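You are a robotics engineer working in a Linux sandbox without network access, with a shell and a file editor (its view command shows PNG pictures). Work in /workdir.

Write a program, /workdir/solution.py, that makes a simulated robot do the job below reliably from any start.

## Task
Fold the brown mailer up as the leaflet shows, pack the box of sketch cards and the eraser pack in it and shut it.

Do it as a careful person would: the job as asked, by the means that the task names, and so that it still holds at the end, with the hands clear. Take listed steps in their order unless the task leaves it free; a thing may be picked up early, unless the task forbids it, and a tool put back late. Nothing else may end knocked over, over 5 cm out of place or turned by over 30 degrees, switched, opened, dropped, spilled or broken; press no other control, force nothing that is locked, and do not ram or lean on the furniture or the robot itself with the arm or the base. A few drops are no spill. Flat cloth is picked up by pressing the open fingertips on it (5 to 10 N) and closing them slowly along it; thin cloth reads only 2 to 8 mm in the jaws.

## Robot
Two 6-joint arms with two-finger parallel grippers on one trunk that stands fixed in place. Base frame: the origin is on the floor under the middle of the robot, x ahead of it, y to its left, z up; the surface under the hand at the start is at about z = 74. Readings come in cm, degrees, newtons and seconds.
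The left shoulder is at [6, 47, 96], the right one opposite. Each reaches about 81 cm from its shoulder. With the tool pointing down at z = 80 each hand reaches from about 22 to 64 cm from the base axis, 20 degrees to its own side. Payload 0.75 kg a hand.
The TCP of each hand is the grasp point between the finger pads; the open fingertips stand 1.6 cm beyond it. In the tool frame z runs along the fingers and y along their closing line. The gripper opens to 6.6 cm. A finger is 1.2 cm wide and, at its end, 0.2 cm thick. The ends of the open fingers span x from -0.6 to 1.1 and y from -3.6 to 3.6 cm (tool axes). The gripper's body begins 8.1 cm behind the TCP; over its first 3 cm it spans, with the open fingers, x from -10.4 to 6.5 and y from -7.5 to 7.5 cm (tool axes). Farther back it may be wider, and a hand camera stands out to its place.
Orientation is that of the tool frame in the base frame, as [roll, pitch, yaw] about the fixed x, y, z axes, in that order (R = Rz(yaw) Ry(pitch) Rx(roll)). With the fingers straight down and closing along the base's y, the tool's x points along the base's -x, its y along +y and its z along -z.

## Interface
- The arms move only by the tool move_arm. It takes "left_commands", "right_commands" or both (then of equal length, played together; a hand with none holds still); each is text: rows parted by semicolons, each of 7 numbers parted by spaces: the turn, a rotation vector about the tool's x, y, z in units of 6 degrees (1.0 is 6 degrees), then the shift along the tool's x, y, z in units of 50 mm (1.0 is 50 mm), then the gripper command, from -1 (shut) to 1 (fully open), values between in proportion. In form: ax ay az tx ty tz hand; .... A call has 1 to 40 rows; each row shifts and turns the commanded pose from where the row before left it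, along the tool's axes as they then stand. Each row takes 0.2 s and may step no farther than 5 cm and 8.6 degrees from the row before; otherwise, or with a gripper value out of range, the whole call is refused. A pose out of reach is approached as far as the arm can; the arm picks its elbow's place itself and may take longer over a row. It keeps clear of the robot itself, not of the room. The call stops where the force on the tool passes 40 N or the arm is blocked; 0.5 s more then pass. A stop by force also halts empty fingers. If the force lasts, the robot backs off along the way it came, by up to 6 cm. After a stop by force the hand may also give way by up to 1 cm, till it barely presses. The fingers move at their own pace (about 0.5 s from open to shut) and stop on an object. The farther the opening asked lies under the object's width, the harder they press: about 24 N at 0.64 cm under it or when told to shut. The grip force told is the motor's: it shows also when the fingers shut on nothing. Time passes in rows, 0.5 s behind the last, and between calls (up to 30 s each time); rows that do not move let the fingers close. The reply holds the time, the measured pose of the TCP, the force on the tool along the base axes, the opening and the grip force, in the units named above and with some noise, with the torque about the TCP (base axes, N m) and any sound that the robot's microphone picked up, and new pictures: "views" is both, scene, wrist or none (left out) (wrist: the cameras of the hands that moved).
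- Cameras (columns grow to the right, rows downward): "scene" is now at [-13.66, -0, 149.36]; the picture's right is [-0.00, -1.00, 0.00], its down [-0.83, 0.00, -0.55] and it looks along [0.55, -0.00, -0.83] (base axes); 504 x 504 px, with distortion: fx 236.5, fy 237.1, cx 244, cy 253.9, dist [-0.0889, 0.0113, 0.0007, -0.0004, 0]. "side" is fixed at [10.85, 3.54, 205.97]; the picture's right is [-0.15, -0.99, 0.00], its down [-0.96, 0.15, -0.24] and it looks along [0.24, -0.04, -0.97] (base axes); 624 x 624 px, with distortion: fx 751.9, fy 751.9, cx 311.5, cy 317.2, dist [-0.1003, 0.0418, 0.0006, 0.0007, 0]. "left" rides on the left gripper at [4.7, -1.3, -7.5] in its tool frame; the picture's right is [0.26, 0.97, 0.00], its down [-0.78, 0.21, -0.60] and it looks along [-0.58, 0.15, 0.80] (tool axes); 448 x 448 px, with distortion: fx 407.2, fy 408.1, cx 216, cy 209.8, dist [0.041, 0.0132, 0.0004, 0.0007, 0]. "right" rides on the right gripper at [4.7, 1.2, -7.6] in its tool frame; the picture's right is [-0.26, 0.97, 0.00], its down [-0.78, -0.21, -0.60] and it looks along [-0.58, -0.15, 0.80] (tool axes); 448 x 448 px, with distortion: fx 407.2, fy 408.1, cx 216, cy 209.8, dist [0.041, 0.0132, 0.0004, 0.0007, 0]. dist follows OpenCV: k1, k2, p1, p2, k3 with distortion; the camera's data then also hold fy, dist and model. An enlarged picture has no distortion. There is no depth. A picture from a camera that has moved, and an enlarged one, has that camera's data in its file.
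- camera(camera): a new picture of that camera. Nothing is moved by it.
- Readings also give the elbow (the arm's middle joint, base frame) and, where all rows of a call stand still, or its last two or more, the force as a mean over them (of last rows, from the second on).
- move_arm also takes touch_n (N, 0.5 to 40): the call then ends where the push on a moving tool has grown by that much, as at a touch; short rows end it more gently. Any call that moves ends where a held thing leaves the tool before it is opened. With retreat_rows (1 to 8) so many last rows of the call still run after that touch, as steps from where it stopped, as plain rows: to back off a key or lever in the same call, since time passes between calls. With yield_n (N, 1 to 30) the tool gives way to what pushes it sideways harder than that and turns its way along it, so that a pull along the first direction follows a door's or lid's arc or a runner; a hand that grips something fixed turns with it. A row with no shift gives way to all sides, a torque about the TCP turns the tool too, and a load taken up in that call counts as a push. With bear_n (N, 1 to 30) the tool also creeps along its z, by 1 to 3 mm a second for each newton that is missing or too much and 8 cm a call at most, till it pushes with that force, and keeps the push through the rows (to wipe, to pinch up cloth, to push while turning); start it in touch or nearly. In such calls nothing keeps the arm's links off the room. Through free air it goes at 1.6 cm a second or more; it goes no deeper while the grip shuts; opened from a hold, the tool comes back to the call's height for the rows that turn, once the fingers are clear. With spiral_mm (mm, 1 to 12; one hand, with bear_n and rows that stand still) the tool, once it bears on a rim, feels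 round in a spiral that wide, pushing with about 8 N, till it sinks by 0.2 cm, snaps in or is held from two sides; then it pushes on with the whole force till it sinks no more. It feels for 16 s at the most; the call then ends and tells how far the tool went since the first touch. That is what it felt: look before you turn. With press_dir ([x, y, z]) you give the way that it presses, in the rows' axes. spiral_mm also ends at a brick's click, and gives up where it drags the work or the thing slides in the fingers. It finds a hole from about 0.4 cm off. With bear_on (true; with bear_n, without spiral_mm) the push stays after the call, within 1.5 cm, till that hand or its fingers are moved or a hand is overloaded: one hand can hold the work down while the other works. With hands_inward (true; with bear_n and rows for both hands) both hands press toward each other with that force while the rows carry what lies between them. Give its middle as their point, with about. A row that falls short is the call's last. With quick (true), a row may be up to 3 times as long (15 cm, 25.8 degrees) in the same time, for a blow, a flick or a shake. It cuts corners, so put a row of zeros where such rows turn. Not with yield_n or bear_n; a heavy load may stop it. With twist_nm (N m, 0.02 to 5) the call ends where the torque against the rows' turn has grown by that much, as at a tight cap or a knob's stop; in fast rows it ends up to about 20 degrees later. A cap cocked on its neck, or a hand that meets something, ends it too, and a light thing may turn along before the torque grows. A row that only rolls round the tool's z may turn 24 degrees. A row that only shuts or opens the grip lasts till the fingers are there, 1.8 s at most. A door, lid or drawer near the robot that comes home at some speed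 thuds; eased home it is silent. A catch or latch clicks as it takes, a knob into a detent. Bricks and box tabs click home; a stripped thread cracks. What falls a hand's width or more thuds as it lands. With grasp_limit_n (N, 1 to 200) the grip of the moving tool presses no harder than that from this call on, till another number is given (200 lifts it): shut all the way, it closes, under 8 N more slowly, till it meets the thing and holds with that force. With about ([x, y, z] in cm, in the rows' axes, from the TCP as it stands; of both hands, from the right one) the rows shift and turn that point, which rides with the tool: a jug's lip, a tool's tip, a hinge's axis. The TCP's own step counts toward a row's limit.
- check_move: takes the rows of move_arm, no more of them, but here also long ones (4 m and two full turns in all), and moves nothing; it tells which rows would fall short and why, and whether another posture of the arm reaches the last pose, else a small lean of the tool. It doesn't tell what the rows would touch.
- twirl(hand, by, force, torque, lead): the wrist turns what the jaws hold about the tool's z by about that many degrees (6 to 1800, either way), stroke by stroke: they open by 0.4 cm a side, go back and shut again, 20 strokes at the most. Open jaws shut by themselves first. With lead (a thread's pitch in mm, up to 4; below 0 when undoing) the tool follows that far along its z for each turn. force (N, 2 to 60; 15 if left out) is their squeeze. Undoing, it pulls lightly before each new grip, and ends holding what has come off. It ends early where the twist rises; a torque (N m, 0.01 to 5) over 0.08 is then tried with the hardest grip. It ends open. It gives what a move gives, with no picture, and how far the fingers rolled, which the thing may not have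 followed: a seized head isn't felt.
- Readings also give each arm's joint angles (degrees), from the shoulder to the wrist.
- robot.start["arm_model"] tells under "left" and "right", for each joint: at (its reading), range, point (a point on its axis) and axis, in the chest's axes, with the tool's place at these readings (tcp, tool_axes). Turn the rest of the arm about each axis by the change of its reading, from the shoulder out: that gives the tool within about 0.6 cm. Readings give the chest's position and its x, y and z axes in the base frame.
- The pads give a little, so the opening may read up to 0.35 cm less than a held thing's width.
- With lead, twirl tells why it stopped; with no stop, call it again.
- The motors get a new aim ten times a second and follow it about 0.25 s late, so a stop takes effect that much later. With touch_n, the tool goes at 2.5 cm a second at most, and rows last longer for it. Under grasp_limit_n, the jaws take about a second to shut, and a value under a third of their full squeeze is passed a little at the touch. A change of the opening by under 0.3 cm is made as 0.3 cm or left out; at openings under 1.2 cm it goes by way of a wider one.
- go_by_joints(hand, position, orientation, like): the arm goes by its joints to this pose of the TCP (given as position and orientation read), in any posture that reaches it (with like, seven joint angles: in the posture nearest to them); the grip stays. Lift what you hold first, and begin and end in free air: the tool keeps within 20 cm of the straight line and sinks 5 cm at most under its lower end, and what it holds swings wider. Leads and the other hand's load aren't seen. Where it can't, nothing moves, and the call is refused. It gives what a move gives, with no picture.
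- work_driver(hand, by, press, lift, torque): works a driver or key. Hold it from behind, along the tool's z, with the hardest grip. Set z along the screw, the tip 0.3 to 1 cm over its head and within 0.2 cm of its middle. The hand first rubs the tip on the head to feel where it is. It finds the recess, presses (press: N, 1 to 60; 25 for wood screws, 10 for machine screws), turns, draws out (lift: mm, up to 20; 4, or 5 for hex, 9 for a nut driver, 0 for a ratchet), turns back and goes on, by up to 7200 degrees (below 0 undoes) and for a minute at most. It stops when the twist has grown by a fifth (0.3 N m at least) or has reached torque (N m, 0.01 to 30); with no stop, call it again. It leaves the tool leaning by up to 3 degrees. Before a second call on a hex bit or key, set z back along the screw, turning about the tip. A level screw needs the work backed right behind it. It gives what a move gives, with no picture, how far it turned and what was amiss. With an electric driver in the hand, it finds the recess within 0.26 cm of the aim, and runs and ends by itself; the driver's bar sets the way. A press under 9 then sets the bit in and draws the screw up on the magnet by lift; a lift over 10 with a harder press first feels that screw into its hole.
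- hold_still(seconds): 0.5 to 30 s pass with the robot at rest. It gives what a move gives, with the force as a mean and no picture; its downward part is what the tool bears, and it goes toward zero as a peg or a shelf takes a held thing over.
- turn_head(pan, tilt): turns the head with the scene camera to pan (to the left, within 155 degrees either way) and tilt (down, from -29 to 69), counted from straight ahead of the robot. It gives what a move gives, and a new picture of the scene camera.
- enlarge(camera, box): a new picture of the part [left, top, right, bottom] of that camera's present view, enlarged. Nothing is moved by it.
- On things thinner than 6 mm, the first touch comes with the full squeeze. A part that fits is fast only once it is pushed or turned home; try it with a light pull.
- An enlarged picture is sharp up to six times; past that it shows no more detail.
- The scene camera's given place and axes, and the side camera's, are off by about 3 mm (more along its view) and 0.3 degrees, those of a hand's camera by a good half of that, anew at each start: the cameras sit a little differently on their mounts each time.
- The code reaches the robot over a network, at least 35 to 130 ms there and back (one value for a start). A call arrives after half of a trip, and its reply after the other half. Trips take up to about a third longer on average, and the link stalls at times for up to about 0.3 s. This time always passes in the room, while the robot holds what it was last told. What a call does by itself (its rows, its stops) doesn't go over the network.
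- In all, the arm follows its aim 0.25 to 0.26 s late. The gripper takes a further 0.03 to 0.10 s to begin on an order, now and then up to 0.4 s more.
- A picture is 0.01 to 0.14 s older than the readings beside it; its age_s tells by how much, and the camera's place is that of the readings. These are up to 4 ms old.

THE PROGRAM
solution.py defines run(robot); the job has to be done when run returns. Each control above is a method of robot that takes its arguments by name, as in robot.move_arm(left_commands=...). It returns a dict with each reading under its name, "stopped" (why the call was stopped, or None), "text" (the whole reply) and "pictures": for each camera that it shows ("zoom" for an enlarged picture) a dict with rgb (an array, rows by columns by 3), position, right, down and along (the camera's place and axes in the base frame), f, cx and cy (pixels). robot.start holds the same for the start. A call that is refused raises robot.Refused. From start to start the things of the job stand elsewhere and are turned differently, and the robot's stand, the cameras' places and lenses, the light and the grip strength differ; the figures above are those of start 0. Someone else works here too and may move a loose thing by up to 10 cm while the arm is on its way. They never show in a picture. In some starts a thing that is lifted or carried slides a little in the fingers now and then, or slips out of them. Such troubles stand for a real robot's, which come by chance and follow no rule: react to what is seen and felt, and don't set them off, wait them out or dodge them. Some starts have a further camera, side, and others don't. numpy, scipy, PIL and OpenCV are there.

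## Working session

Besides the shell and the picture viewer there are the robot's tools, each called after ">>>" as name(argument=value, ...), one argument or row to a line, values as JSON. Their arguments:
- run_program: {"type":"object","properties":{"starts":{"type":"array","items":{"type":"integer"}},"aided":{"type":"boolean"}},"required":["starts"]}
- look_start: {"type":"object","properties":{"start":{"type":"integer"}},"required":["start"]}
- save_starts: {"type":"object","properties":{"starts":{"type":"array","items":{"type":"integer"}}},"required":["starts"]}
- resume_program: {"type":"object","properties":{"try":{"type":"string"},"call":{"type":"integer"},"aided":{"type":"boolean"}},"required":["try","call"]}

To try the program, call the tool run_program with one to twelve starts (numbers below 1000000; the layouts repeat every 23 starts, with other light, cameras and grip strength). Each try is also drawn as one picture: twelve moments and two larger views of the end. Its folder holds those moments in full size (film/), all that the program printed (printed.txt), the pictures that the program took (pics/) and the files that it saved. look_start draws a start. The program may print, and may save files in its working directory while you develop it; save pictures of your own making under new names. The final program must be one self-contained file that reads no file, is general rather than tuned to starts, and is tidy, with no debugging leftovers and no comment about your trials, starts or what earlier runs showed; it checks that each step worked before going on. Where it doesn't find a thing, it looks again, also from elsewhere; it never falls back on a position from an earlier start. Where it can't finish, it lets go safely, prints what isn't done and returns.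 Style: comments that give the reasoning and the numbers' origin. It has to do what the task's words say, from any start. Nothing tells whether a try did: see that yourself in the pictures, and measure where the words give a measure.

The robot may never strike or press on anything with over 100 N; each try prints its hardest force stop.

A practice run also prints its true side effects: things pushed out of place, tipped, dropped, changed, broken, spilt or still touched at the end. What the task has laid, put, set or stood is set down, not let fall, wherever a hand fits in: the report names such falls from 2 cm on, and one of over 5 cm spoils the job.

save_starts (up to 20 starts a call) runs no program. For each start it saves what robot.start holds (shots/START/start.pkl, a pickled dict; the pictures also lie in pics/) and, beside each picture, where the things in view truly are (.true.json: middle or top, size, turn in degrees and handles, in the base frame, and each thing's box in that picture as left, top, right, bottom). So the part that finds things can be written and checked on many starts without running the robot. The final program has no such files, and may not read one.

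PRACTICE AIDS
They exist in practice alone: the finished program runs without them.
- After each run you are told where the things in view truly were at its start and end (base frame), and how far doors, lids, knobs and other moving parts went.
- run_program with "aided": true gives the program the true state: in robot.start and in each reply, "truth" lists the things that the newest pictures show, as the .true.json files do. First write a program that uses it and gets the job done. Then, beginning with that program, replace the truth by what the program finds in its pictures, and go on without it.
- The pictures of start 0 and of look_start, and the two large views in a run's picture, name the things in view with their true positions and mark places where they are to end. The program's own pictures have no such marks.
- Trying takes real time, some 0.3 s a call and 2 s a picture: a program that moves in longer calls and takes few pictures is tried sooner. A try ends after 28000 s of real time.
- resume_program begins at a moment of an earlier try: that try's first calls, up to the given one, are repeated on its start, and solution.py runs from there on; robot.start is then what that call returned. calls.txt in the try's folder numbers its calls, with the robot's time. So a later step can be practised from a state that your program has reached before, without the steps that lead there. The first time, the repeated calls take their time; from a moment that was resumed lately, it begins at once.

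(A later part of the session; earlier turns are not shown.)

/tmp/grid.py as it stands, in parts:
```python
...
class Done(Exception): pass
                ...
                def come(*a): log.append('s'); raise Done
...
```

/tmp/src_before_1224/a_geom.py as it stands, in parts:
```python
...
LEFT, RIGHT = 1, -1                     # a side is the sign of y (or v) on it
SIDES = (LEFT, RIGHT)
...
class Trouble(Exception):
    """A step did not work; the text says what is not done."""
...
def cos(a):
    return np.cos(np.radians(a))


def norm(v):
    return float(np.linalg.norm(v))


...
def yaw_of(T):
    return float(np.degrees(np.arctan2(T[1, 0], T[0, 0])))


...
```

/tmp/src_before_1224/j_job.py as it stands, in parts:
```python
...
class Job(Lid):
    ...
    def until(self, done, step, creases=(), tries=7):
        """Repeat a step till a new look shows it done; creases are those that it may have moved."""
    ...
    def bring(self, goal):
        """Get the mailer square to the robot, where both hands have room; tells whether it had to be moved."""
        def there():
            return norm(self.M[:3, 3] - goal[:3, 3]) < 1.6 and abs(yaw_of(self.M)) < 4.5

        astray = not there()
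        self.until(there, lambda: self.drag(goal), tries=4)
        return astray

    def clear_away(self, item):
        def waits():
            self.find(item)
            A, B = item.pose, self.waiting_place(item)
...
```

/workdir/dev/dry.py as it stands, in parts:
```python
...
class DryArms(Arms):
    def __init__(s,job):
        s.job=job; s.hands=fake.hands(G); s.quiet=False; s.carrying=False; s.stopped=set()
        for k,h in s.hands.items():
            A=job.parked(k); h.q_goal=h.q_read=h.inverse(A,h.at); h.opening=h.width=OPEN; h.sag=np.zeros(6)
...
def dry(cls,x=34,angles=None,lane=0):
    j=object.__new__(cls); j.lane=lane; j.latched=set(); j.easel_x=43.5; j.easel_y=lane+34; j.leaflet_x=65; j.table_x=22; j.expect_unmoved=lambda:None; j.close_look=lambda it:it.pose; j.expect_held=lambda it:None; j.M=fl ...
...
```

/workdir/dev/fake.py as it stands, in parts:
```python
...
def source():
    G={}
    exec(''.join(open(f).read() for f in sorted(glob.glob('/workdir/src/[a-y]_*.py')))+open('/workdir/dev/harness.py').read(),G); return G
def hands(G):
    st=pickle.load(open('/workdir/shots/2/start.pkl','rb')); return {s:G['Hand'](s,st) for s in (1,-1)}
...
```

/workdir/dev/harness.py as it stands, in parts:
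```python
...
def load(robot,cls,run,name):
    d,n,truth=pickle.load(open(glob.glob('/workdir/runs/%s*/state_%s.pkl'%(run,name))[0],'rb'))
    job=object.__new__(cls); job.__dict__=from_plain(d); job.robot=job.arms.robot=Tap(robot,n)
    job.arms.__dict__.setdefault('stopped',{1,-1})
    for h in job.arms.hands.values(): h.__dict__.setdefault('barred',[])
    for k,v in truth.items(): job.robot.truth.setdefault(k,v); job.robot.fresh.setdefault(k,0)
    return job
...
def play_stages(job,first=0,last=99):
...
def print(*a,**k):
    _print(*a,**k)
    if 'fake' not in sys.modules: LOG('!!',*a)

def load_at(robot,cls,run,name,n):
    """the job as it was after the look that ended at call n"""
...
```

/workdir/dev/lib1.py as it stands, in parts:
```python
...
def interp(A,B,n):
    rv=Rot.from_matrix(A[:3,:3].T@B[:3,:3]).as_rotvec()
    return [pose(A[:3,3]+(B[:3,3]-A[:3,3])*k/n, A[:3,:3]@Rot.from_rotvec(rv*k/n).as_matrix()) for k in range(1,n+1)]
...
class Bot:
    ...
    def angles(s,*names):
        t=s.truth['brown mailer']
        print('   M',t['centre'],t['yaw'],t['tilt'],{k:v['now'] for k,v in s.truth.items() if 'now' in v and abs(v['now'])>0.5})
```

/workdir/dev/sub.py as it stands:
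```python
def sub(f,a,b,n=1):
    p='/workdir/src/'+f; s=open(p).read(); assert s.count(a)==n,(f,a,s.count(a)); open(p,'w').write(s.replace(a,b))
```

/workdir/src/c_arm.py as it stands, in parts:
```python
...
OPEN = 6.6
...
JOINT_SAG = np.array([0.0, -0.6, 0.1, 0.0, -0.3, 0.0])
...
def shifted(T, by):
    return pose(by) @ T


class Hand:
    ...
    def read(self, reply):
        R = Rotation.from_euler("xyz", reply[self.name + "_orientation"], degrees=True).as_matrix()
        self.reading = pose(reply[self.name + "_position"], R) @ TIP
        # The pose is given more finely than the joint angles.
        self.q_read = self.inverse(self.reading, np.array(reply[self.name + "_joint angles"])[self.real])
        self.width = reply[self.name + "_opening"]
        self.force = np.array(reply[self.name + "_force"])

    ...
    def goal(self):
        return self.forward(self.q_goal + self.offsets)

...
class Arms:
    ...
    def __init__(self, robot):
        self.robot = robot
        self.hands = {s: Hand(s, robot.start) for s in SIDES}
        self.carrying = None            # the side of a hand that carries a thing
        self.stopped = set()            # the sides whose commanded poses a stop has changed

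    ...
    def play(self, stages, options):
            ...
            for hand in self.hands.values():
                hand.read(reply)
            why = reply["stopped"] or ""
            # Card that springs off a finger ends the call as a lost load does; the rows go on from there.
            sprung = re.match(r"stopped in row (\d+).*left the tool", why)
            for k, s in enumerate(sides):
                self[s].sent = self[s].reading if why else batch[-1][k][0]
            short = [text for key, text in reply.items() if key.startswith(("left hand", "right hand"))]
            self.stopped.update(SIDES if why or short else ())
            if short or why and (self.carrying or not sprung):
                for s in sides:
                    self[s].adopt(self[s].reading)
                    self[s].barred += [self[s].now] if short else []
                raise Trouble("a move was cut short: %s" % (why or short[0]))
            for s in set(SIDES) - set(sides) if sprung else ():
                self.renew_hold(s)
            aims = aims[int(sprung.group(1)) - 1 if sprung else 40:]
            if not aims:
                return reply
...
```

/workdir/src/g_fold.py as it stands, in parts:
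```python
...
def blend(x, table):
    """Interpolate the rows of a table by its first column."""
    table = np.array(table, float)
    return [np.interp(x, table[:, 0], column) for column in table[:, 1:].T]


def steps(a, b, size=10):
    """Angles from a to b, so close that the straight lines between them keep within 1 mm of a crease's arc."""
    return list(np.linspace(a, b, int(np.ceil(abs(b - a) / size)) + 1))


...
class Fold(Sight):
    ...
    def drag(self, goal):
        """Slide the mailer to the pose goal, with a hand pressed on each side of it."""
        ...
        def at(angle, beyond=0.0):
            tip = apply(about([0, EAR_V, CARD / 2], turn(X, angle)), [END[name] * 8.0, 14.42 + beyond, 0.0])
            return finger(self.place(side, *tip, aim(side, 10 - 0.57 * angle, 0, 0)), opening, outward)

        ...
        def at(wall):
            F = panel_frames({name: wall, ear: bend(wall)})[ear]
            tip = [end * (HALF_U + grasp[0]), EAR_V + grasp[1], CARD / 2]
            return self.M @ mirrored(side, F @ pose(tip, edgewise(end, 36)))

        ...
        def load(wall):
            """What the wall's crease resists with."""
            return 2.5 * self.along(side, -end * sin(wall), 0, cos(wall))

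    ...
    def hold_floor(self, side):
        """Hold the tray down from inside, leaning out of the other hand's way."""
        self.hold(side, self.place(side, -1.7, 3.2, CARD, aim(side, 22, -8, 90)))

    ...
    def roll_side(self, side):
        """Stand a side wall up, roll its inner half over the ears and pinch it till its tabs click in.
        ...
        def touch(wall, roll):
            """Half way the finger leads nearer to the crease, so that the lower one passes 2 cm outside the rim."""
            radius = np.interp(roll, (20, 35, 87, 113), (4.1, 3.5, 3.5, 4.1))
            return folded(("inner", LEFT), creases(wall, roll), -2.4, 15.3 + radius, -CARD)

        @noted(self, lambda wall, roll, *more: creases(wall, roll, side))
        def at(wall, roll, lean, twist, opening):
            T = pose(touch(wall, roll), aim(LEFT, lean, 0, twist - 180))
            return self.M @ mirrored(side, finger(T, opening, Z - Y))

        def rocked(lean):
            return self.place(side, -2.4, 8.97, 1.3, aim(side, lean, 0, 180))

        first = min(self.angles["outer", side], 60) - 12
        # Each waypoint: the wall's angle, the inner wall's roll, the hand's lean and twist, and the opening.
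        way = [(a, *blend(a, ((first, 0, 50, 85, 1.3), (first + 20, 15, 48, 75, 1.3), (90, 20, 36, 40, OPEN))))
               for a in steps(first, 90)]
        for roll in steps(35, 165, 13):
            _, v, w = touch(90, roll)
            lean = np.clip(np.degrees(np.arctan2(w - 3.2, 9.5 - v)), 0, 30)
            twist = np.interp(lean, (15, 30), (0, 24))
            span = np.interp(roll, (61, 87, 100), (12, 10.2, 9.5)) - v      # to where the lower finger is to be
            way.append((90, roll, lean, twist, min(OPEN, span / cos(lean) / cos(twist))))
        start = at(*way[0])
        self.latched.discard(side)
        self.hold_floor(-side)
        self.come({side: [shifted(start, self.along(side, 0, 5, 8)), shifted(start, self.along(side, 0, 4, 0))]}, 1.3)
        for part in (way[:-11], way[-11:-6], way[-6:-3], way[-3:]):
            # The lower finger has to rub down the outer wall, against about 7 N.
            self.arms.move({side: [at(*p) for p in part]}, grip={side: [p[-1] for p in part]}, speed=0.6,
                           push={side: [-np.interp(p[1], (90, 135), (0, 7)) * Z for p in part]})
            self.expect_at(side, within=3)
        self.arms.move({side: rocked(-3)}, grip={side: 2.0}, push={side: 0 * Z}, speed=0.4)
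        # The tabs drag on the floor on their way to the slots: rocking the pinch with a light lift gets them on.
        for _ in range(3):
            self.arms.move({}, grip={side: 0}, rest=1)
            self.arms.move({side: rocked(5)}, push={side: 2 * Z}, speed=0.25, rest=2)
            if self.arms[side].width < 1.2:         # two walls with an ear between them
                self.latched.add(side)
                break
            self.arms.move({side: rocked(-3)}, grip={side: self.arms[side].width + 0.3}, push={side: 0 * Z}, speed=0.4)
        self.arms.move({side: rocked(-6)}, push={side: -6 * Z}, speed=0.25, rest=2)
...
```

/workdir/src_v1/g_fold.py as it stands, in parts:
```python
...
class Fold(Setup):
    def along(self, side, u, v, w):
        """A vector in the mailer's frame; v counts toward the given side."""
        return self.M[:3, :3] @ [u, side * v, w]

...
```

```bash
cd /workdir && python3 - <<'EOF'
exec(open('dev/sub.py').read())
sub('j_job.py','''        def there():
            return norm(self.M[:3, 3] - goal[:3, 3]) < 1.6 and abs(yaw_of(self.M)) < 4.5

        astray = not there()
        self.until(there, lambda: self.drag(goal), tries=4)
        return astray
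''','''        def there():
            """After an arm has run out of room, the first check allows only about what a drag leaves."""
            shift, slew = (0.8, 2.5) if self.arms.cramped else (1.6, 4.5)
            self.arms.cramped = False
            return norm(self.M[:3, 3] - goal[:3, 3]) < shift and abs(yaw_of(self.M)) < slew

        before = self.M
        self.until(there, lambda: self.drag(goal), tries=4)
        return self.M is not before
''')
sub('c_arm.py','''        self.stopped = set()  ''','''        self.cramped = False            # whether a row has fallen short, at a joint's end or the robot's body
        self.stopped = set()  ''')
sub('c_arm.py','''            self.stopped.update(SIDES if why or short else ())
''','''            self.stopped.update(SIDES if why or short else ())
            self.cramped |= bool(short)
''')
s=open('/workdir/dev/harness.py').read()
s=s.replace("job.arms.__dict__.setdefault('stopped',{1,-1})","job.arms.__dict__.setdefault('stopped',{1,-1}); job.arms.__dict__.setdefault('cramped',False)")
open('/workdir/dev/harness.py','w').write(s)
s=open('/workdir/dev/dry.py').read()
s=s.replace("s.stopped=set()","s.stopped=set(); s.cramped=False")
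open('/workdir/dev/dry.py','w').write(s)
EOF
grep -n "saved s7\|saved s8\|saved s9" runs/074_start51/log.txt runs/074_start55/log.txt
dev/mk.sh <<'EOF'
class J(Logged,Job): pass
def run(robot):
    job=load_at(robot,J,'074_start51','s7',324)
    play_stages(job,8,8)
EOF
```

```text
runs/074_start51/log.txt:220:saved s7 call 229 t 621.7
runs/074_start55/log.txt:230:saved s7 call 232 t 671.8
runs/074_start55/log.txt:261:saved s8 call 262 t 752.7
runs/074_start55/log.txt:277:saved s9 call 279 t 782.3
```

>>> resume_program(
  try="074_start51",
  call=324,
  aided=true,
)

```text
start 51: the program ran to its end; ended at 1296 s after 162 calls; force stops 8, the hardest at 47 N; side effects: none; picture: runs/078_start51/film.png
truly, at the start (base frame, cm): brown mailer middle [37.5, 9.1, 74.1], turned -109.0 degrees; box of sketch cards middle [52.5, -27.2, 74.9], turned 132.0 degrees; brown mailer inside top [37.9, 8.9, 74.3], turned -109.0 degrees; eraser pack middle [61.3, 29.7, 74.9], turned 168.0 degrees; brown mailer right wall top middle [32.6, -5.1, 74.1], turned to 0.0 degrees (shut 90.0, open 0.0); brown mailer right inner wall middle [31.6, -7.9, 74.1], turned to 0.0 degrees (shut 90.0, open 0.0); brown mailer right outer wall middle [33.6, -2.3, 74.1], turned to -0.0 degrees (shut 90.0, open 0.0); brown mailer right back ear middle [41.7, -4.6, 74.1], turned to 0.0 degrees (shut 90.0, open 0.0); brown mailer left front ear middle [33.3, 22.8, 74.1], turned to -0.0 degrees (shut 90.0, open 0.0); brown mailer left outer wall middle [41.4, 20.4, 74.1], turned to -0.0 degrees (shut 90.0, open 0.0); brown mailer left wall top middle [42.4, 23.2, 74.1], turned to 0.0 degrees (shut 90.0, open 0.0); brown mailer right front ear middle [25.7, 0.9,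 74.1], turned to -0.0 degrees (shut 90.0, open 0.0); brown mailer left inner wall middle [43.4, 26.0, 74.1], turned to 0.0 degrees (shut 90.0, open 0.0); brown mailer front wall middle [29.4, 11.9, 74.1], turned to 0.0 degrees (shut 90.0, open 0.0); brown mailer right lid wing middle [50.3, -6.1, 74.1], turned to 0.0 degrees (shut 90.0, open 0.0); brown mailer left back ear middle [49.2, 17.3, 74.1], turned to 0.0 degrees (shut 90.0, open 0.0)
truly, at the end (base frame, cm): brown mailer middle [41.4, -0.8, 74.1], turned -89.0 degrees; box of sketch cards middle [49.8, -38.0, 74.9], turned 155.0 degrees; brown mailer inside top [41.8, -0.8, 74.3], turned -89.0 degrees; eraser pack middle [27.6, 32.8, 74.9], turned -100.0 degrees; brown mailer right lid wing middle [47.7, -10.8, 85.3], turned to 0.0 degrees (shut 90.0, open 0.0); brown mailer right inner wall middle [41.6, -12.1, 80.9], turned to 1.5 degrees (shut 90.0, open 0.0); brown mailer right wall top middle [41.6, -13.5, 78.4], turned to 71.2 degrees (shut 90.0, open 0.0); brown mailer left lid wing middle [47.3, 9.5, 85.3], turned to 1.1 degrees (shut 90.0, open 0.0); brown mailer tuck flap middle [47.7, -0.7, 93.2], turned to -0.0 degrees (shut 90.0, open 0.0); brown mailer right front ear middle [38.2, -9.8, 76.7], turned to 91.3 degrees (shut 90.0, open 0.0); brown mailer right outer wall middle [41.6, -11.9, 76.1], turned to 47.4 degrees (shut 90.0, open 0.0); brown mailer left wall top middle [41.2, 8.2, 79.5], turned to 81.1 degrees (shut 90.0, open 0.0); board clip middle [45.8, 44.5, 77.9], turned -90.0 degrees; brown mailer right back ear middle [44.9, -9.5, 76.7], turned to 94.8 degrees (shut 90.0, open 0.0); brown mailer left front ear middle [37.9, 8.2, 76.7], turned to 89.5 degrees (shut 90.0, open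 0.0); brown mailer left outer wall middle [41.2, 8.6, 76.8], turned to 89.5 degrees (shut 90.0, open 0.0)
truly, parts that move: brown mailer right wall top turns from 90 (shut) to 0 (open) degrees: 0 at the start, 0 to 121.5 on the way, 71.2 at the end; brown mailer right inner wall turns from 90 (shut) to 0 (open) degrees: 0 at the start, -10.1 to 12.6 on the way, 1.5 at the end; brown mailer right outer wall turns from 90 (shut) to 0 (open) degrees: -0 at the start, -0 to 91.4 on the way, 47.4 at the end; brown mailer right back ear turns from 90 (shut) to 0 (open) degrees: 0 at the start, 0 to 123.5 on the way, 94.8 at the end; brown mailer left front ear turns from 90 (shut) to 0 (open) degrees: -0 at the start, -0 to 90 on the way, 89.5 at the end; brown mailer left outer wall turns from 90 (shut) to 0 (open) degrees: -0 at the start, -0 to 90.6 on the way, 89.5 at the end; brown mailer left wall top turns from 90 (shut) to 0 (open) degrees: 0 at the start, 0 to 81.1 on the way, 81.1 at the end; brown mailer right front ear turns from 90 (shut) to 0 (open) degrees: -0 at the start, -0 to 130 on the way, 91.3 at the end
Looking again, as a move was cut short: stopped in row 3 (right hand): the force on the tool passed its limit at 42 N (the readings are from after the stop); the commanded pose is now the measured one.
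Looking again, as a move was cut short: stopped in row 2 (right hand): the force on the tool passed its limit at 40 N (the readings are from after the stop); the commanded pose is now the measured one.
Looking again, as a move was cut short: stopped in row 12 (right hand): the force on the tool passed its limit at 41 N (the readings are from after the stop); the commanded pose is now the measured one.
Looking again, as a move was cut short: stopped in row 12 (right hand): the force on the tool passed its limit at 41 N (the readings are from after the stop); the commanded pose is now the measured one.
Looking again, as a move was cut short: stopped in row 12 (right hand): the force on the tool passed its limit at 40 N (the readings are from after the stop); the commanded pose is now the measured one.
Looking again, as a move was cut short: stopped in row 12 (right hand): the force on the tool passed its limit at 40 N (the readings are from after the stop); the commanded pose is now the measured one.
Looking again, as a move was cut short: stopped in row 12 (right hand): the force on the tool passed its limit at 40 N (the readings are from after the stop); the commanded pose is now the measured one.
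NOT DONE: a step did not work in 7 tries
```

```bash
cd /workdir && head -60 runs/078_start51/log.txt | cut -c1-200; ls runs/078_start51/film
```

```text
==== stage 8
  #326 come:934<hold | l -1.2 3.0 1.9 lag -0.5 0.2 -0.5 F -3 2 2 o0.00
  #328 hold:958<hold_floor | l -1.2 3.1 0.4 lag -0.5 0.1 -0.2 F 3 -4 10 o0.00
  #331 come:934<roll_side | r -2.7 -21.4 6.9 lag -0.3 0.2 -0.5 F -2 -1 2 o1.30
  #332 roll_side:1551<lock_side | r -4.1 -10.4 8.7 lag -0.4 0.3 -0.2 F -3 -3 1 o6.58
  #333 roll_side:1551<lock_side | r -2.8 -8.3 6.4 lag -0.8 0.6 -1.7 F -14 -18 28 o6.38
  #334 roll_side:1551<lock_side | r -2.3 -7.7 4.9 lag -0.1 0.4 -1.8 F -15 -14 29 o4.50
   keys ['stopped', 'text', 't', "right joints allow a turn about the tool's z of", 'chest position', 'chest axes', 'head pan, tilt', 'stops so far', 'stopped in row 3 (right hand)', 'truth', 'picture
   >> stopped in row 3 (right hand): the force on the tool passed its limit at 42 N (the readings are from after the stop); the commanded pose is now the measured one
  #335 roll_side:1551<lock_side | r -2.3 -8.2 4.9 lag 0.0 0.0 0.0 F -1 -2 3 o3.87
!! Looking again, as a move was cut short: stopped in row 3 (right hand): the force on the tool passed its limit at 42 N (the readings are from after the stop); the commanded pose is now the measured 
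  #336 withdraw:986<lock_side | r -2.0 -8.1 5.0 lag -0.3 -0.0 -0.1 F 1 1 -0 o4.90
  #337 withdraw:986<lock_side | r -2.1 -8.1 11.2 lag -0.2 0.1 -0.2 F 0 -0 -2 o4.90
  #338 withdraw:986<lock_side | r -2.3 -8.1 20.2 lag -0.0 0.1 -0.2 F -0 1 -2 o4.90
  #339 leave:927<withdraw | r -9.6 -26.1 30.3 lag 0.3 0.1 -0.3 F 3 3 2 o4.90
  #340 withdraw:986<lock_side | l 1.6 3.5 2.2 lag -2.1 0.3 -1.7 F -1 1 -3 o1.00
  #341 withdraw:986<lock_side | l 0.5 5.6 8.9 lag -1.9 0.4 -2.9 F 4 -4 -2 o1.00
  #342 withdraw:986<lock_side | l 0.0 6.5 22.8 lag -1.4 -0.6 -2.8 F 0 0 -3 o1.00
  #343 leave:927<withdraw | l -6.4 28.6 32.0 lag -0.6 -0.6 -2.0 F 3 -2 2 o1.00
  #344 park:923<withdraw | l -6.4 28.8 31.8 lag -0.6 -0.8 -1.8 F -2 1 -1 o1.00 | r -9.6 -26.4 30.4 lag 0.3 0.4 -0.4 F 3 1 1 o4.90
LOOK #347 t932 (41.70 1.24 5.5) err (-0.20 0.02 0.0) tilt 0 misfit [0.0] Our=48/42 Rmr=32/68 Inr=35/2
  #349 come:934<drag | l -2.3 9.2 7.3 lag -0.2 0.2 -0.7 F -3 3 2 o0.00 | r -1.6 -4.8 1.1 lag -0.1 0.3 0.1 F -2 -2 5 o0.00
  #351 drag:1326<bring | l -2.2 9.1 5.6 lag -0.3 -0.1 0.0 F -2 3 6 o0.00 | r -1.5 -4.1 0.5 lag -0.2 -0.4 -0.3 F -1 1 14 o0.00
  #352 drag:1328<bring | l -3.7 8.3 5.3 lag -0.3 -0.2 0.3 F -0 1 1 o0.00 | r -3.7 -5.8 0.5 lag -0.7 0.5 -0.2 F 6 3 6 o0.00
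  #353 drag:1332<bring | l -3.7 8.4 5.2 lag -0.2 -0.3 0.4 F -0 3 4 o0.00 | r -3.7 -5.7 0.4 lag -1.3 1.2 -0.2 F -5 -11 18 o0.00
  #354 drag:1332<bring | l -3.7 8.4 5.2 lag -0.1 -0.4 0.4 F -2 4 4 o0.00 | r -3.6 -5.6 0.4 lag -1.9 1.8 -0.1 F -4 -13 18 o0.00
  #355 leave:927<drag | l -7.3 26.7 30.5 lag 0.1 -0.1 -0.5 F -1 0 -2 o0.00 | r -12.5 -27.3 30.3 lag 0.1 0.1 -0.3 F -1 0 -3 o0.00
LOOK #356 t955 (40.07 -0.53 3.6) err (-0.12 0.04 -0.3) tilt 0 misfit [0.0] Rmr=32/68 Inr=36/2
  #357 come:934<hold | l -1.4 2.9 1.8 lag -0.3 0.3 -0.3 F 0 -1 2 o0.00
  #359 hold:958<hold_floor | l -1.4 2.9 0.4 lag -0.3 0.3 -0.2 F -0 -0 16 o0.00
  #361 come:934<roll_side | r -2.7 -22.0 5.5 lag -0.3 0.1 -0.1 F -2 -1 2 o1.30
  #362 roll_side:1551<lock_side | r -4.4 -10.2 8.4 lag -0.1 0.1 0.1 F -3 -4 1 o6.58
  #363 roll_side:1551<lock_side | r -3.1 -8.3 6.3 lag -0.6 0.6 -1.6 F -15 -20 30 o6.39
   keys ['stopped', 'text', 't', "right joints allow a turn about the tool's z of", 'chest position', 'chest axes', 'head pan, tilt', 'stops so far', 'stopped in row 2 (right hand)', 'truth', 'picture
   >> stopped in row 2 (right hand): the force on the tool passed its limit at 40 N (the readings are from after the stop); the commanded pose is now the measured one
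  #364 roll_side:1551<lock_side | r -2.7 -8.2 6.3 lag 0.0 0.0 0.0 F 1 1 2 o6.08
!! Looking again, as a move was cut short: stopped in row 2 (right hand): the force on the tool passed its limit at 40 N (the readings are from after the stop); the commanded pose is now the measured 
  #365 withdraw:986<lock_side | r -2.7 -8.2 6.3 lag -0.1 0.1 -0.0 F 1 1 0 o6.60
  #366 withdraw:986<lock_side | r -2.9 -11.1 11.8 lag 0.2 -0.1 -0.3 F 3 2 -2 o6.60
  #367 withdraw:986<lock_side | r -3.0 -11.2 20.3 lag 0.3 0.0 -0.3 F 0 0 -3 o6.60
  #368 leave:927<withdraw | r -10.0 -26.1 30.3 lag 0.4 0.2 -0.3 F 3 1 0 o6.60
  #369 withdraw:986<lock_side | l 0.3 2.6 2.1 lag -1.4 0.7 -1.6 F 0 -0 -2 o1.00
  #370 withdraw:986<lock_side | l -0.5 4.5 8.8 lag -1.5 1.0 -2.8 F 4 -4 -1 o1.00
  #371 withdraw:986<lock_side | l -1.2 5.7 22.9 lag -0.8 -0.2 -2.9 F 1 -1 -3 o1.00
  #372 leave:927<withdraw | l -6.2 28.5 31.7 lag -0.2 -0.5 -1.7 F 0 -2 2 o1.00
  #373 park:923<withdraw | l -6.3 28.3 31.5 lag -0.1 -0.3 -1.5 F -4 2 -2 o1.00 | r -10.0 -26.0 30.2 lag 0.3 0.1 -0.2 F -2 -1 -1 o6.60
LOOK #376 t1005 (40.53 0.14 5.6) err (-0.16 0.09 -0.1) tilt 0 misfit [0.0] Our=48 Rmr=40/70 Inr=34/2
  #378 come:934<drag | l -2.3 9.4 6.7 lag -0.2 -0.0 -0.1 F -3 3 1 o0.00 | r -2.0 -4.6 1.2 lag 0.3 0.1 0.0 F 0 0 2 o0.00
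  #380 drag:1326<bring | l -2.4 8.8 5.7 lag -0.1 0.2 -0.1 F -2 3 9 o0.00 | r -1.9 -4.0 0.6 lag 0.2 -0.5 -0.3 F 1 3 12 o0.00
  #381 drag:1328<bring | l -2.5 9.1 5.4 lag -0.2 0.0 0.2 F -2 -0 6 o0.00 | r -2.8 -4.6 0.5 lag -0.4 0.3 -0.2 F 6 5 5 o0.00
  #382 drag:1332<bring | l -2.4 9.2 5.4 lag -0.2 -0.1 0.2 F -1 2 7 o0.00 | r -2.8 -4.6 0.4 lag -0.9 0.9 -0.1 F -6 -11 16 o0.00
  #383 drag:1332<bring | l -2.4 9.1 5.4 lag -0.3 -0.3 0.2 F -2 4 7 o0.00 | r -2.8 -4.5 0.4 lag -1.5 1.6 -0.1 F -5 -13 18 o0.00
  #384 leave:927<drag | l -6.0 27.6 30.4 lag 0.1 -0.0 -0.4 F -0 -1 -1 o0.00 | r -11.2 -26.1 30.5 lag 0.1 -0.1 -0.5 F 1 2 -2 o0.00
LOOK #385 t1028 (39.90 -0.75 1.4) err (-0.13 0.10 -0.1) tilt 0 misfit [0.0] Rmr=40/70 Inr=35/2 FEr=92/84
  #386 come:934<hold | l -1.9 3.1 1.8 lag 0.2 0.1 -0.3 F 0 -0 2 o0.00
  #388 hold:958<hold_floor | l -1.7 3.1 0.4 lag 0.0 0.1 -0.1 F -4 5 22 o0.00
  #390 come:934<roll_side | r -2.8 -21.6 5.8 lag -0.3 -0.1 -0.1 F -4 -2 2 o1.30
  #391 roll_side:1551<lock_side | r -4.6 -10.1 8.7 lag 0.1 0.0 -0.1 F -3 -2 2 o6.58
   keys ['stopped', 'text', 't', "right joints allow a turn about the tool's z of", 'chest position', 'chest axes', 'head pan, tilt', 'stops so far', 'stopped in row 12 (right hand)', 'truth', 'pictur
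   >> stopped in row 12 (right hand): the force on the tool passed its limit at 41 N (the readings are from after the stop); the commanded pose is now the measured one
00_622s.png
01_655s.png
02_731s.png
03_771s.png
04_817s.png
05_866s.png
06_962s.png
07_1017s.png
08_1075s.png
09_1136s.png
10_1262s.png
11_1296s.png
```

```bash
cd /workdir && python3 - <<'EOF'
exec(open('dev/sub.py').read())
s=open('src/g_fold.py').read()
a=s.index('        first = min(self.angles["outer", side], 60) - 12\n'); b=s.index('            # The lower finger has to rub down')
new='''        first = min(self.angles["outer", side], 60) - 12
        bent = min(self.angles["rim", side] + self.angles["inner", side], 62)
        # Each waypoint: the wall's angle, the inner wall's roll, the hand's lean and twist, and the opening.
        # Under a straight wall the fingers begin side by side, to keep the hand's body off the table;
        # one that is bent already is met farther in, and gives by some 25 degrees more.
        rising = ((first, 0, 50, 85, 1.3), (first + 20, 15, 48, 75, 1.3), (90, 20, 36, 40, OPEN)) if bent < 20 else \\
            ((first, bent, 30, 24, OPEN), (90, bent + 25, 30, 24, OPEN))
        way, rolling = [(a, *blend(a, rising)) for a in steps(first, 90)], []
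        for roll in steps(35, 165, 13):
            _, v, w = touch(90, roll)
            lean = np.clip(np.degrees(np.arctan2(w - 3.2, 9.5 - v)), 0, 30)
            twist = np.interp(lean, (15, 30), (0, 24))
            span = np.interp(roll, (61, 87, 100), (12, 10.2, 9.5)) - v      # to where the lower finger is to be
            rolling.append((90, max(roll, way[-1][1]), lean, twist, min(OPEN, span / cos(lean) / cos(twist))))
        start = at(*way[0])
        self.latched.discard(side)
        self.hold_floor(-side)
        self.come({side: [shifted(start, self.along(side, 0, 5, 8)), shifted(start, self.along(side, 0, 4, 0))]},
                  way[0][-1])
        for part in (way, rolling[:5], rolling[5:8], rolling[8:]):
'''
open('src/g_fold.py','w').write(s[:a]+new+s[b:])
EOF
cat > /tmp/t.py <<'EOF'
up={'back':90,'front':90}; ears={**up,**{(n+' ear',s):90 for n in('front','back') for s in SIDES}}
for w,r in ((37,0),(45,21),(50,40),(48,70)):
  for lane in (0,-5.5):
    print('==',w,r,lane)
    j=dry(Job,39.5,{**ears,('outer',-1):w,('rim',-1):r},lane); j.roll_side(RIGHT)
EOF
python3 dev/dry.py < /tmp/t.py | cut -c1-220
dev/mk.sh <<'EOF'
class J(Logged,Job): pass
def run(robot):
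    job=load_at(robot,J,'074_start51','s7',324)
    for h in job.arms.hands.values(): h.sag=JOINT_SAG.copy()
    u=job.until; job.until=lambda d,s,c=(),tries=7:u(d,s,c,2)
    play_stages(job,8,8)
EOF
```

```text
== 37 0 0
roll_side:1556< [29] r:Inr/f=-0.1@8
roll_side:1556< [11] HH/cam/rail=0.9@10
roll_side:1556< [5] HH/cam/rail=0.9@0
roll_side:1559< [2] HH/cam/rail=1.7@0 r:Inr/f=0.0@1
roll_side:1562< [2] r:Our/f=-0.4@0 r:Rmr/f=-0.4@0 r:Inr/f=-0.6@0 r:FEr/f=-0.1@0 HH/cam/rail=1.7@0
roll_side:1563< [6] r:Our/f=-0.4@0 r:Rmr/f=-0.5@4 r:Inr/f=-0.7@4 r:FEr/f=-0.2@4 HH/cam/rail=2.1@0
roll_side:1568< [8] r:Our/f=-0.6@6 r:Rmr/f=-0.6@6 r:Inr/f=-0.7@0 r:FEr/f=-0.3@6 HH/cam/rail=1.3@6
roll_side:1569< [3] r:Inr/f=-0.2@0 HH/cam/rail=2.2@0
roll_side:1570< [2] HH/cam/rail=2.2@0
leave:927<roll_side [11] HH/cam/rail=2.4@0
== 37 0 -5.5
roll_side:1556< [29] r:Inr/f=-0.1@8
roll_side:1556< [11] HH/cam/rail=0.9@10
roll_side:1556< [5] HH/cam/rail=0.9@0
roll_side:1559< [2] HH/cam/rail=1.7@0 r:Inr/f=0.0@1
roll_side:1562< [2] r:Our/f=-0.4@0 r:Rmr/f=-0.4@0 r:Inr/f=-0.6@0 r:FEr/f=-0.1@0 HH/cam/rail=1.7@0
roll_side:1563< [6] r:Our/f=-0.4@0 r:Rmr/f=-0.5@4 r:Inr/f=-0.7@4 r:FEr/f=-0.2@4 HH/cam/rail=2.1@0
roll_side:1568< [8] r:Our/f=-0.6@6 r:Rmr/f=-0.6@6 r:Inr/f=-0.7@0 r:FEr/f=-0.3@6 HH/cam/rail=1.3@6
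roll_side:1569< [3] r:Inr/f=-0.2@0 HH/cam/rail=2.2@0
roll_side:1570< [2] HH/cam/rail=2.2@0
leave:927<roll_side [10] HH/cam/rail=2.4@0
== 45 21 0
come:934<roll_side [28] r:limit6=-3.6@26
roll_side:1556< [28] r:limit6=-2.7@0 r:Inr/f=-0.4@14
roll_side:1556< [11] HH/cam/rail=0.9@10
roll_side:1556< [5] HH/cam/rail=0.9@0
roll_side:1559< [2] HH/cam/rail=1.7@0 r:Inr/f=0.0@1
roll_side:1562< [2] r:Our/f=-0.4@0 r:Rmr/f=-0.4@0 r:Inr/f=-0.6@0 r:FEr/f=-0.1@0 HH/cam/rail=1.7@0
roll_side:1563< [6] r:Our/f=-0.4@0 r:Rmr/f=-0.5@4 r:Inr/f=-0.7@4 r:FEr/f=-0.2@4 HH/cam/rail=2.1@0
roll_side:1568< [8] r:Our/f=-0.6@6 r:Rmr/f=-0.6@6 r:Inr/f=-0.7@0 r:FEr/f=-0.3@6 HH/cam/rail=1.3@6
roll_side:1569< [3] r:Inr/f=-0.2@0 HH/cam/rail=2.2@0
roll_side:1570< [2] HH/cam/rail=2.2@0
leave:927<roll_side [11] HH/cam/rail=2.4@0
== 45 21 -5.5
come:934<roll_side [29] r:limit6=-11.4@27
roll_side:1556< [28] r:limit6=-10.7@0 r:Inr/f=-0.4@14
roll_side:1556< [11] HH/cam/rail=0.9@10
roll_side:1556< [5] HH/cam/rail=0.9@0
roll_side:1559< [2] HH/cam/rail=1.7@0 r:Inr/f=0.0@1
roll_side:1562< [2] r:Our/f=-0.4@0 r:Rmr/f=-0.4@0 r:Inr/f=-0.6@0 r:FEr/f=-0.1@0 HH/cam/rail=1.7@0
roll_side:1563< [6] r:Our/f=-0.4@0 r:Rmr/f=-0.5@4 r:Inr/f=-0.7@4 r:FEr/f=-0.2@4 HH/cam/rail=2.1@0
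roll_side:1568< [8] r:Our/f=-0.6@6 r:Rmr/f=-0.6@6 r:Inr/f=-0.7@0 r:FEr/f=-0.3@6 HH/cam/rail=1.3@6
roll_side:1569< [3] r:Inr/f=-0.2@0 HH/cam/rail=2.2@0
roll_side:1570< [2] HH/cam/rail=2.2@0
leave:927<roll_side [10] HH/cam/rail=2.4@0
== 50 40 0
come:934<roll_side [28] r:limit6=1.8@26
roll_side:1556< [25] r:limit6=2.8@0 r:Inr/f=-0.5@10
roll_side:1556< [11] HH/cam/rail=0.9@10
roll_side:1556< [5] HH/cam/rail=0.9@0
roll_side:1559< [2] HH/cam/rail=1.7@0 r:Inr/f=0.0@1
roll_side:1562< [2] r:Our/f=-0.4@0 r:Rmr/f=-0.4@0 r:Inr/f=-0.6@0 r:FEr/f=-0.1@0 HH/cam/rail=1.7@0
roll_side:1563< [6] r:Our/f=-0.4@0 r:Rmr/f=-0.5@4 r:Inr/f=-0.7@4 r:FEr/f=-0.2@4 HH/cam/rail=2.1@0
roll_side:1568< [8] r:Our/f=-0.6@6 r:Rmr/f=-0.6@6 r:Inr/f=-0.7@0 r:FEr/f=-0.3@6 HH/cam/rail=1.3@6
roll_side:1569< [3] r:Inr/f=-0.2@0 HH/cam/rail=2.2@0
roll_side:1570< [2] HH/cam/rail=2.2@0
leave:927<roll_side [11] r:Inr/f=-0.3@0 HH/cam/rail=2.4@0
== 50 40 -5.5
come:934<roll_side [28] r:limit6=-6.6@26
roll_side:1556< [25] r:limit6=-5.8@0 r:Inr/f=-0.5@10
roll_side:1556< [11] HH/cam/rail=0.9@10
roll_side:1556< [5] HH/cam/rail=0.9@0
roll_side:1559< [2] HH/cam/rail=1.7@0 r:Inr/f=0.0@1
roll_side:1562< [2] r:Our/f=-0.4@0 r:Rmr/f=-0.4@0 r:Inr/f=-0.6@0 r:FEr/f=-0.1@0 HH/cam/rail=1.7@0
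roll_side:1563< [6] r:Our/f=-0.4@0 r:Rmr/f=-0.5@4 r:Inr/f=-0.7@4 r:FEr/f=-0.2@4 HH/cam/rail=2.1@0
roll_side:1568< [8] r:Our/f=-0.6@6 r:Rmr/f=-0.6@6 r:Inr/f=-0.7@0 r:FEr/f=-0.3@6 HH/cam/rail=1.3@6
roll_side:1569< [3] r:Inr/f=-0.2@0 HH/cam/rail=2.2@0
roll_side:1570< [2] HH/cam/rail=2.2@0
leave:927<roll_side [10] r:Inr/f=-0.3@0 HH/cam/rail=2.4@0
== 48 70 0
come:934<roll_side [29] r:limit6=4.1@27
roll_side:1556< [25] r:limit6=5.1@0 r:Inr/f=-0.5@4
roll_side:1556< [11] HH/cam/rail=0.9@10
roll_side:1556< [5] HH/cam/rail=0.9@0
roll_side:1559< [2] HH/cam/rail=1.7@0 r:Inr/f=0.0@1
roll_side:1562< [2] r:Our/f=-0.4@0 r:Rmr/f=-0.4@0 r:Inr/f=-0.6@0 r:FEr/f=-0.1@0 HH/cam/rail=1.7@0
roll_side:1563< [6] r:Our/f=-0.4@0 r:Rmr/f=-0.5@4 r:Inr/f=-0.7@4 r:FEr/f=-0.2@4 HH/cam/rail=2.1@0
roll_side:1568< [8] r:Our/f=-0.6@6 r:Rmr/f=-0.6@6 r:Inr/f=-0.7@0 r:FEr/f=-0.3@6 HH/cam/rail=1.3@6
roll_side:1569< [3] r:Inr/f=-0.2@0 HH/cam/rail=2.2@0
roll_side:1570< [2] HH/cam/rail=2.2@0
leave:927<roll_side [11] r:Inr/f=-0.7@0 HH/cam/rail=2.4@0
== 48 70 -5.5
come:934<roll_side [28] r:limit6=-4.7@26
roll_side:1556< [25] r:limit6=-3.8@0 r:Inr/f=-0.5@4
roll_side:1556< [11] HH/cam/rail=0.9@10
roll_side:1556< [5] HH/cam/rail=0.9@0
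roll_side:1559< [2] HH/cam/rail=1.7@0 r:Inr/f=0.0@1
roll_side:1562< [2] r:Our/f=-0.4@0 r:Rmr/f=-0.4@0 r:Inr/f=-0.6@0 r:FEr/f=-0.1@0 HH/cam/rail=1.7@0
roll_side:1563< [6] r:Our/f=-0.4@0 r:Rmr/f=-0.5@4 r:Inr/f=-0.7@4 r:FEr/f=-0.2@4 HH/cam/rail=2.1@0
roll_side:1568< [8] r:Our/f=-0.6@6 r:Rmr/f=-0.6@6 r:Inr/f=-0.7@0 r:FEr/f=-0.3@6 HH/cam/rail=1.3@6
roll_side:1569< [3] r:Inr/f=-0.2@0 HH/cam/rail=2.2@0
roll_side:1570< [2] HH/cam/rail=2.2@0
leave:927<roll_side [10] r:Inr/f=-0.7@0 HH/cam/rail=2.4@0
```

>>> resume_program(
  try="074_start51",
  call=324,
  aided=true,
)

```text
start 51: the program crashed; ended at 926 s after 21 calls; force stops 0; side effects: none; picture: runs/079_start51/film.png
truly, at the start (base frame, cm): brown mailer middle [37.5, 9.1, 74.1], turned -109.0 degrees; box of sketch cards middle [52.5, -27.2, 74.9], turned 132.0 degrees; brown mailer inside top [37.9, 8.9, 74.3], turned -109.0 degrees; eraser pack middle [61.3, 29.7, 74.9], turned 168.0 degrees; brown mailer right wall top middle [32.6, -5.1, 74.1], turned to 0.0 degrees (shut 90.0, open 0.0); brown mailer right inner wall middle [31.6, -7.9, 74.1], turned to 0.0 degrees (shut 90.0, open 0.0); brown mailer right outer wall middle [33.6, -2.3, 74.1], turned to -0.0 degrees (shut 90.0, open 0.0); brown mailer right back ear middle [41.7, -4.6, 74.1], turned to 0.0 degrees (shut 90.0, open 0.0); brown mailer left front ear middle [33.3, 22.8, 74.1], turned to -0.0 degrees (shut 90.0, open 0.0); brown mailer left outer wall middle [41.4, 20.4, 74.1], turned to -0.0 degrees (shut 90.0, open 0.0); brown mailer left wall top middle [42.4, 23.2, 74.1], turned to 0.0 degrees (shut 90.0, open 0.0); brown mailer right front ear middle [25.7, 0.9, 74.1], turned to -0.0 degrees (shut 90.0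, open 0.0); brown mailer left inner wall middle [43.4, 26.0, 74.1], turned to 0.0 degrees (shut 90.0, open 0.0); brown mailer front wall middle [29.4, 11.9, 74.1], turned to 0.0 degrees (shut 90.0, open 0.0); brown mailer right lid wing middle [50.3, -6.1, 74.1], turned to 0.0 degrees (shut 90.0, open 0.0); brown mailer left back ear middle [49.2, 17.3, 74.1], turned to 0.0 degrees (shut 90.0, open 0.0)
truly, at the end (base frame, cm): brown mailer middle [40.8, -0.9, 74.1], turned -87.0 degrees; box of sketch cards middle [49.8, -38.0, 74.9], turned 155.0 degrees; brown mailer inside top [41.2, -0.9, 74.3], turned -87.0 degrees; eraser pack middle [27.6, 32.8, 74.9], turned -100.0 degrees; brown mailer right lid wing middle [47.4, -10.7, 85.3], turned to 0.0 degrees (shut 90.0, open 0.0); brown mailer left lid wing middle [46.3, 9.5, 85.3], turned to 1.1 degrees (shut 90.0, open 0.0); brown mailer right wall top middle [41.3, -9.9, 79.5], turned to 80.5 degrees (shut 90.0, open 0.0); brown mailer tuck flap middle [47.0, -0.6, 93.2], turned to -0.0 degrees (shut 90.0, open 0.0); brown mailer right front ear middle [37.9, -10.0, 76.7], turned to 89.5 degrees (shut 90.0, open 0.0); brown mailer left wall top middle [40.4, 8.1, 79.5], turned to 81.0 degrees (shut 90.0, open 0.0); brown mailer right outer wall middle [41.3, -10.2, 76.8], turned to 89.5 degrees (shut 90.0, open 0.0); brown mailer right inner wall middle [41.2, -9.5, 77.0], turned to 98.7 degrees (shut 90.0, open 0.0); board clip middle [45.8, 44.5, 77.9], turned -90.0 degrees; brown mailer left front ear middle [37.1, 8.0, 76.7], turned to 89.5 degrees (shut 90.0, open 0.0); brown mailer right back ear middle [44.6, -9.7, 76.7], turned to 89.5 degrees (shut 90.0, open 0.0); brown mailer left outer wall middle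 [40.4, 8.5, 76.8], turned to 89.5 degrees (shut 90.0, open 0.0)
truly, parts that move: brown mailer right wall top turns from 90 (shut) to 0 (open) degrees: 0 at the start, 0 to 99.5 on the way, 80.5 at the end; brown mailer right inner wall turns from 90 (shut) to 0 (open) degrees: 0 at the start, 0 to 110 on the way, 98.7 at the end; brown mailer right outer wall turns from 90 (shut) to 0 (open) degrees: -0 at the start, -0 to 90.5 on the way, 89.5 at the end; brown mailer right back ear turns from 90 (shut) to 0 (open) degrees: 0 at the start, 0 to 94.1 on the way, 89.5 at the end; brown mailer left front ear turns from 90 (shut) to 0 (open) degrees: -0 at the start, -0 to 89.5 on the way, 89.5 at the end; brown mailer left outer wall turns from 90 (shut) to 0 (open) degrees: -0 at the start, -0 to 89.5 on the way, 89.5 at the end; brown mailer left wall top turns from 90 (shut) to 0 (open) degrees: 0 at the start, 0 to 81 on the way, 81 at the end; brown mailer right front ear turns from 90 (shut) to 0 (open) degrees: -0 at the start, -0 to 90 on the way, 89.5 at the end
Traceback (most recent call last):
  File "solution.py", line 2282, in run
    play_stages(job,8,8)
    ~~~~~~~~~~~^^^^^^^^^
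  File "solution.py", line 2260, in play_stages
    save(job,'s%d'%k)
    ~~~~^^^^^^^^^^^^^
  File "solution.py", line 2141, in save
    pickle.dump((to_plain(job.__dict__),r.n,r.truth),open('state_%s.pkl'%name,'wb')); job.robot=job.arms.robot=r
    ~~~~~~~~~~~^^^^^^^^^^^^^^^^^^^^^^^^^^^^^^^^^^^^^^^^^^^^^^^^^^^^^^^^^^^^^^^^^^^^^
AttributeError: Can't get local object 'run.<locals>.<lambda>'
```

```bash
cd /workdir && cat runs/079_start51/log.txt | cut -c1-150 | head -20; python3 - <<'EOF'
exec(open('dev/sub.py').read())
sub('g_fold.py','((first, bent, 30, 24, OPEN), (90','((first, bent, 30, 48, OPEN), (90')
EOF
python3 dev/dry.py < /tmp/t.py | grep "==\|limit\|table\|plate" | cut -c1-220
cat > /tmp/abortJ.py <<'EOF'
class J(Logged,Job):
    ABORT={}
    def expect_at(self,*sides,within=1.0):
        if within==3 and sys._getframe(1).f_code.co_name=='roll_side':
            s=sides[0]; self.ABORT[s]=self.ABORT.get(s,0)-1
            if self.ABORT[s]==0: raise Trouble('injected')
        super().expect_at(*sides,within=within)
EOF
(cat /tmp/abortJ.py; cat <<'EOF'
def run(robot):
    job=load(robot,J,'074_start73','s5'); J.ABORT.update({LEFT:2,RIGHT:3})
    play_stages(job,6,8)
EOF
) | dev/mk.sh
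```

```text
==== stage 8
  #326 come:934<hold | l -2.0 3.5 1.0 lag 0.3 -0.3 0.4 F -1 2 1 o0.00
  #328 hold:958<hold_floor | l -1.8 3.2 0.4 lag 0.1 0.0 -0.1 F -3 2 20 o0.00
  #331 come:934<roll_side | r -3.9 -19.8 6.2 lag 0.1 0.2 0.0 F 0 -1 2 o6.60
  #332 roll_side:1556<lock_side | r -3.7 -7.9 4.7 lag 0.0 0.1 -0.1 F -3 -4 2 o6.60
  #333 roll_side:1556<lock_side | r -3.7 -7.8 4.6 lag 0.1 0.1 0.1 F -3 -3 3 o6.31
  #334 roll_side:1556<lock_side | r -2.6 -7.6 2.6 lag 0.2 0.3 0.5 F -2 -4 4 o4.12
  #335 roll_side:1556<lock_side | r -2.5 -8.5 1.5 lag 0.1 0.1 0.0 F 0 2 11 o2.40
  #336 roll_side:1559<lock_side | r -2.5 -8.5 1.5 lag 0.1 -0.4 -0.2 F -3 -3 0 o2.37
  #337 roll_side:1562<lock_side | r -2.4 -9.2 1.5 lag 0.0 0.2 -0.2 F -4 -5 8 o0.85
  #338 roll_side:1563<lock_side | r -2.4 -9.1 1.5 lag 0.0 0.2 -0.2 F 2 3 0 o0.87
   keys ['stopped', 'text', 't', "right joints allow a turn about the tool's z of", 'chest position', 'chest axes', 'head pan, tilt', 'heard', 'stops 
   >> heard: click, click
  #339 roll_side:1568<lock_side | r -2.4 -9.2 1.4 lag 0.0 0.2 -0.1 F -5 -7 12 o0.90
  #340 roll_side:1569<lock_side | r -2.5 -9.2 1.2 lag 0.1 0.2 0.1 F 4 4 -2 o1.60
  #341 roll_side:1570<lock_side | r -2.6 -9.1 1.2 lag 0.2 0.1 0.1 F 3 4 -2 o3.00
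  #342 leave:927<roll_side | r -9.7 -25.9 30.1 lag 0.4 -0.1 -0.1 F 3 2 2 o3.00
  #343 leave:927<unhold | l -7.2 28.3 30.8 lag 0.2 -0.3 -0.8 F 0 -0 -3 o0.00
LOOK #344 t926 (40.46 -0.78 2.8) err (-0.16 0.09 -0.1) tilt 0 misfit [0.0] Our=90 Inr=94/99
== 37 0 0
== 37 0 -5.5
== 45 21 0
== 45 21 -5.5
== 50 40 0
== 50 40 -5.5
== 48 70 0
== 48 70 -5.5
```

>>> resume_program(
  try="074_start73",
  call=182,
  aided=true,
)

```text
start 73: the program ran to its end; ended at 887 s after 134 calls; force stops 0; side effects: none; picture: runs/080_start73/film.png
truly, at the start (base frame, cm): brown mailer middle [35.9, -5.5, 74.1], turned -121.0 degrees; box of sketch cards middle [50.4, -34.3, 74.9], turned 160.0 degrees; brown mailer inside top [36.2, -5.7, 74.3], turned -121.0 degrees; eraser pack middle [63.7, 12.1, 74.9], turned 114.0 degrees; brown mailer right back ear middle [37.2, -19.8, 74.1], turned to 0.0 degrees (shut 90.0, open 0.0); brown mailer right lid wing middle [45.4, -23.0, 74.1], turned to 0.0 degrees (shut 90.0, open 0.0); brown mailer right inner wall middle [26.7, -20.9, 74.1], turned to 0.0 degrees (shut 90.0, open 0.0); brown mailer right wall top middle [28.2, -18.4, 74.1], turned to 0.0 degrees (shut 90.0, open 0.0); brown mailer right outer wall middle [29.8, -15.8, 74.1], turned to -0.0 degrees (shut 90.0, open 0.0); pencil ledge middle [31.5, 58.0, 75.1], turned -90.0 degrees; easel base middle [45.5, 60.0, 75.0], turned -90.0 degrees; brown mailer back wall middle [43.3, -9.9, 74.1], turned to -0.0 degrees (shut 90.0, open 0.0); brown mailer lid middle [50.5, -14.2, 74.1], turned to -0.0 degrees (shut 90.0, open 0.0); brown mailer right front ear middle [22.7, -11.2, 74.1], turned to -0.0 degrees (shut 90.0, open 0.0); easel side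 middle [52.5, 80.5, 82.1], turned -90.0 degrees; cross rail middle [37.5, 84.5, 76.2], turned -90.0 degrees
truly, at the end (base frame, cm): brown mailer middle [39.4, -5.9, 74.1], turned -93.0 degrees; box of sketch cards middle [49.2, -43.8, 74.9], turned 154.0 degrees; brown mailer inside top [39.8, -5.9, 74.3], turned -93.0 degrees; eraser pack middle [28.7, 27.5, 74.9], turned 80.0 degrees; brown mailer right lid wing middle [44.9, -16.3, 85.3], turned to 0.0 degrees (shut 90.0, open 0.0); brown mailer tuck flap middle [45.5, -6.2, 93.2], turned to 0.0 degrees (shut 90.0, open 0.0); brown mailer right wall top middle [38.9, -14.9, 79.5], turned to 79.8 degrees (shut 90.0, open 0.0); stump cup middle [39.0, 36.0, 77.0], turned -80.0 degrees; brown mailer right front ear middle [35.6, -14.7, 76.7], turned to 89.5 degrees (shut 90.0, open 0.0); brown mailer right outer wall middle [38.9, -15.2, 76.8], turned to 89.6 degrees (shut 90.0, open 0.0); brown mailer right inner wall middle [39.0, -14.5, 77.0], turned to 99.3 degrees (shut 90.0, open 0.0); brown mailer lid middle [45.4, -6.2, 85.2], turned to 0.3 degrees (shut 90.0, open 0.0); brown mailer right back ear middle [42.3, -15.1, 76.7], turned to 89.5 degrees (shut 90.0, open 0.0); board clip middle [50.8, 29.5, 77.9], turned -90.0 degrees; brown mailer left lid wing middle [46.0, 3.9, 85.3], turned to 0.0 degrees (shut 90.0, open 0.0); board clip middle [50.8, 37.5, 77.9], turned -90.0 degrees
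truly, parts that move: brown mailer right back ear turns from 90 (shut) to 0 (open) degrees: 0 at the start, -47.5 to 172 on the way, 89.5 at the end; brown mailer right lid wing turns from 90 (shut) to 0 (open) degrees: 0 at the start, 0 to 0 on the way, 0 at the end; brown mailer right inner wall turns from 90 (shut) to 0 (open) degrees: 0 at the start, 0 to 108.5 on the way, 99.3 at the end; brown mailer right wall top turns from 90 (shut) to 0 (open) degrees: 0 at the start, 0 to 99.5 on the way, 79.8 at the end; brown mailer right outer wall turns from 90 (shut) to 0 (open) degrees: -0 at the start, -0 to 90.5 on the way, 89.6 at the end; brown mailer back wall turns from 90 (shut) to 0 (open) degrees: -0 at the start, -0 to 153.4 on the way, 89.3 at the end; brown mailer lid turns from 90 (shut) to 0 (open) degrees: -0 at the start, -0.4 to 1.2 on the way, 0.3 at the end; brown mailer right front ear turns from 90 (shut) to 0 (open) degrees: -0 at the start, -45.8 to 172 on the way, 89.5 at the end
Looking again, as the left hand did not get where it was meant to.
Looking again, as the left hand did not get where it was meant to.
Looking again, as injected.
Looking again, as injected.
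all done, t=886
```

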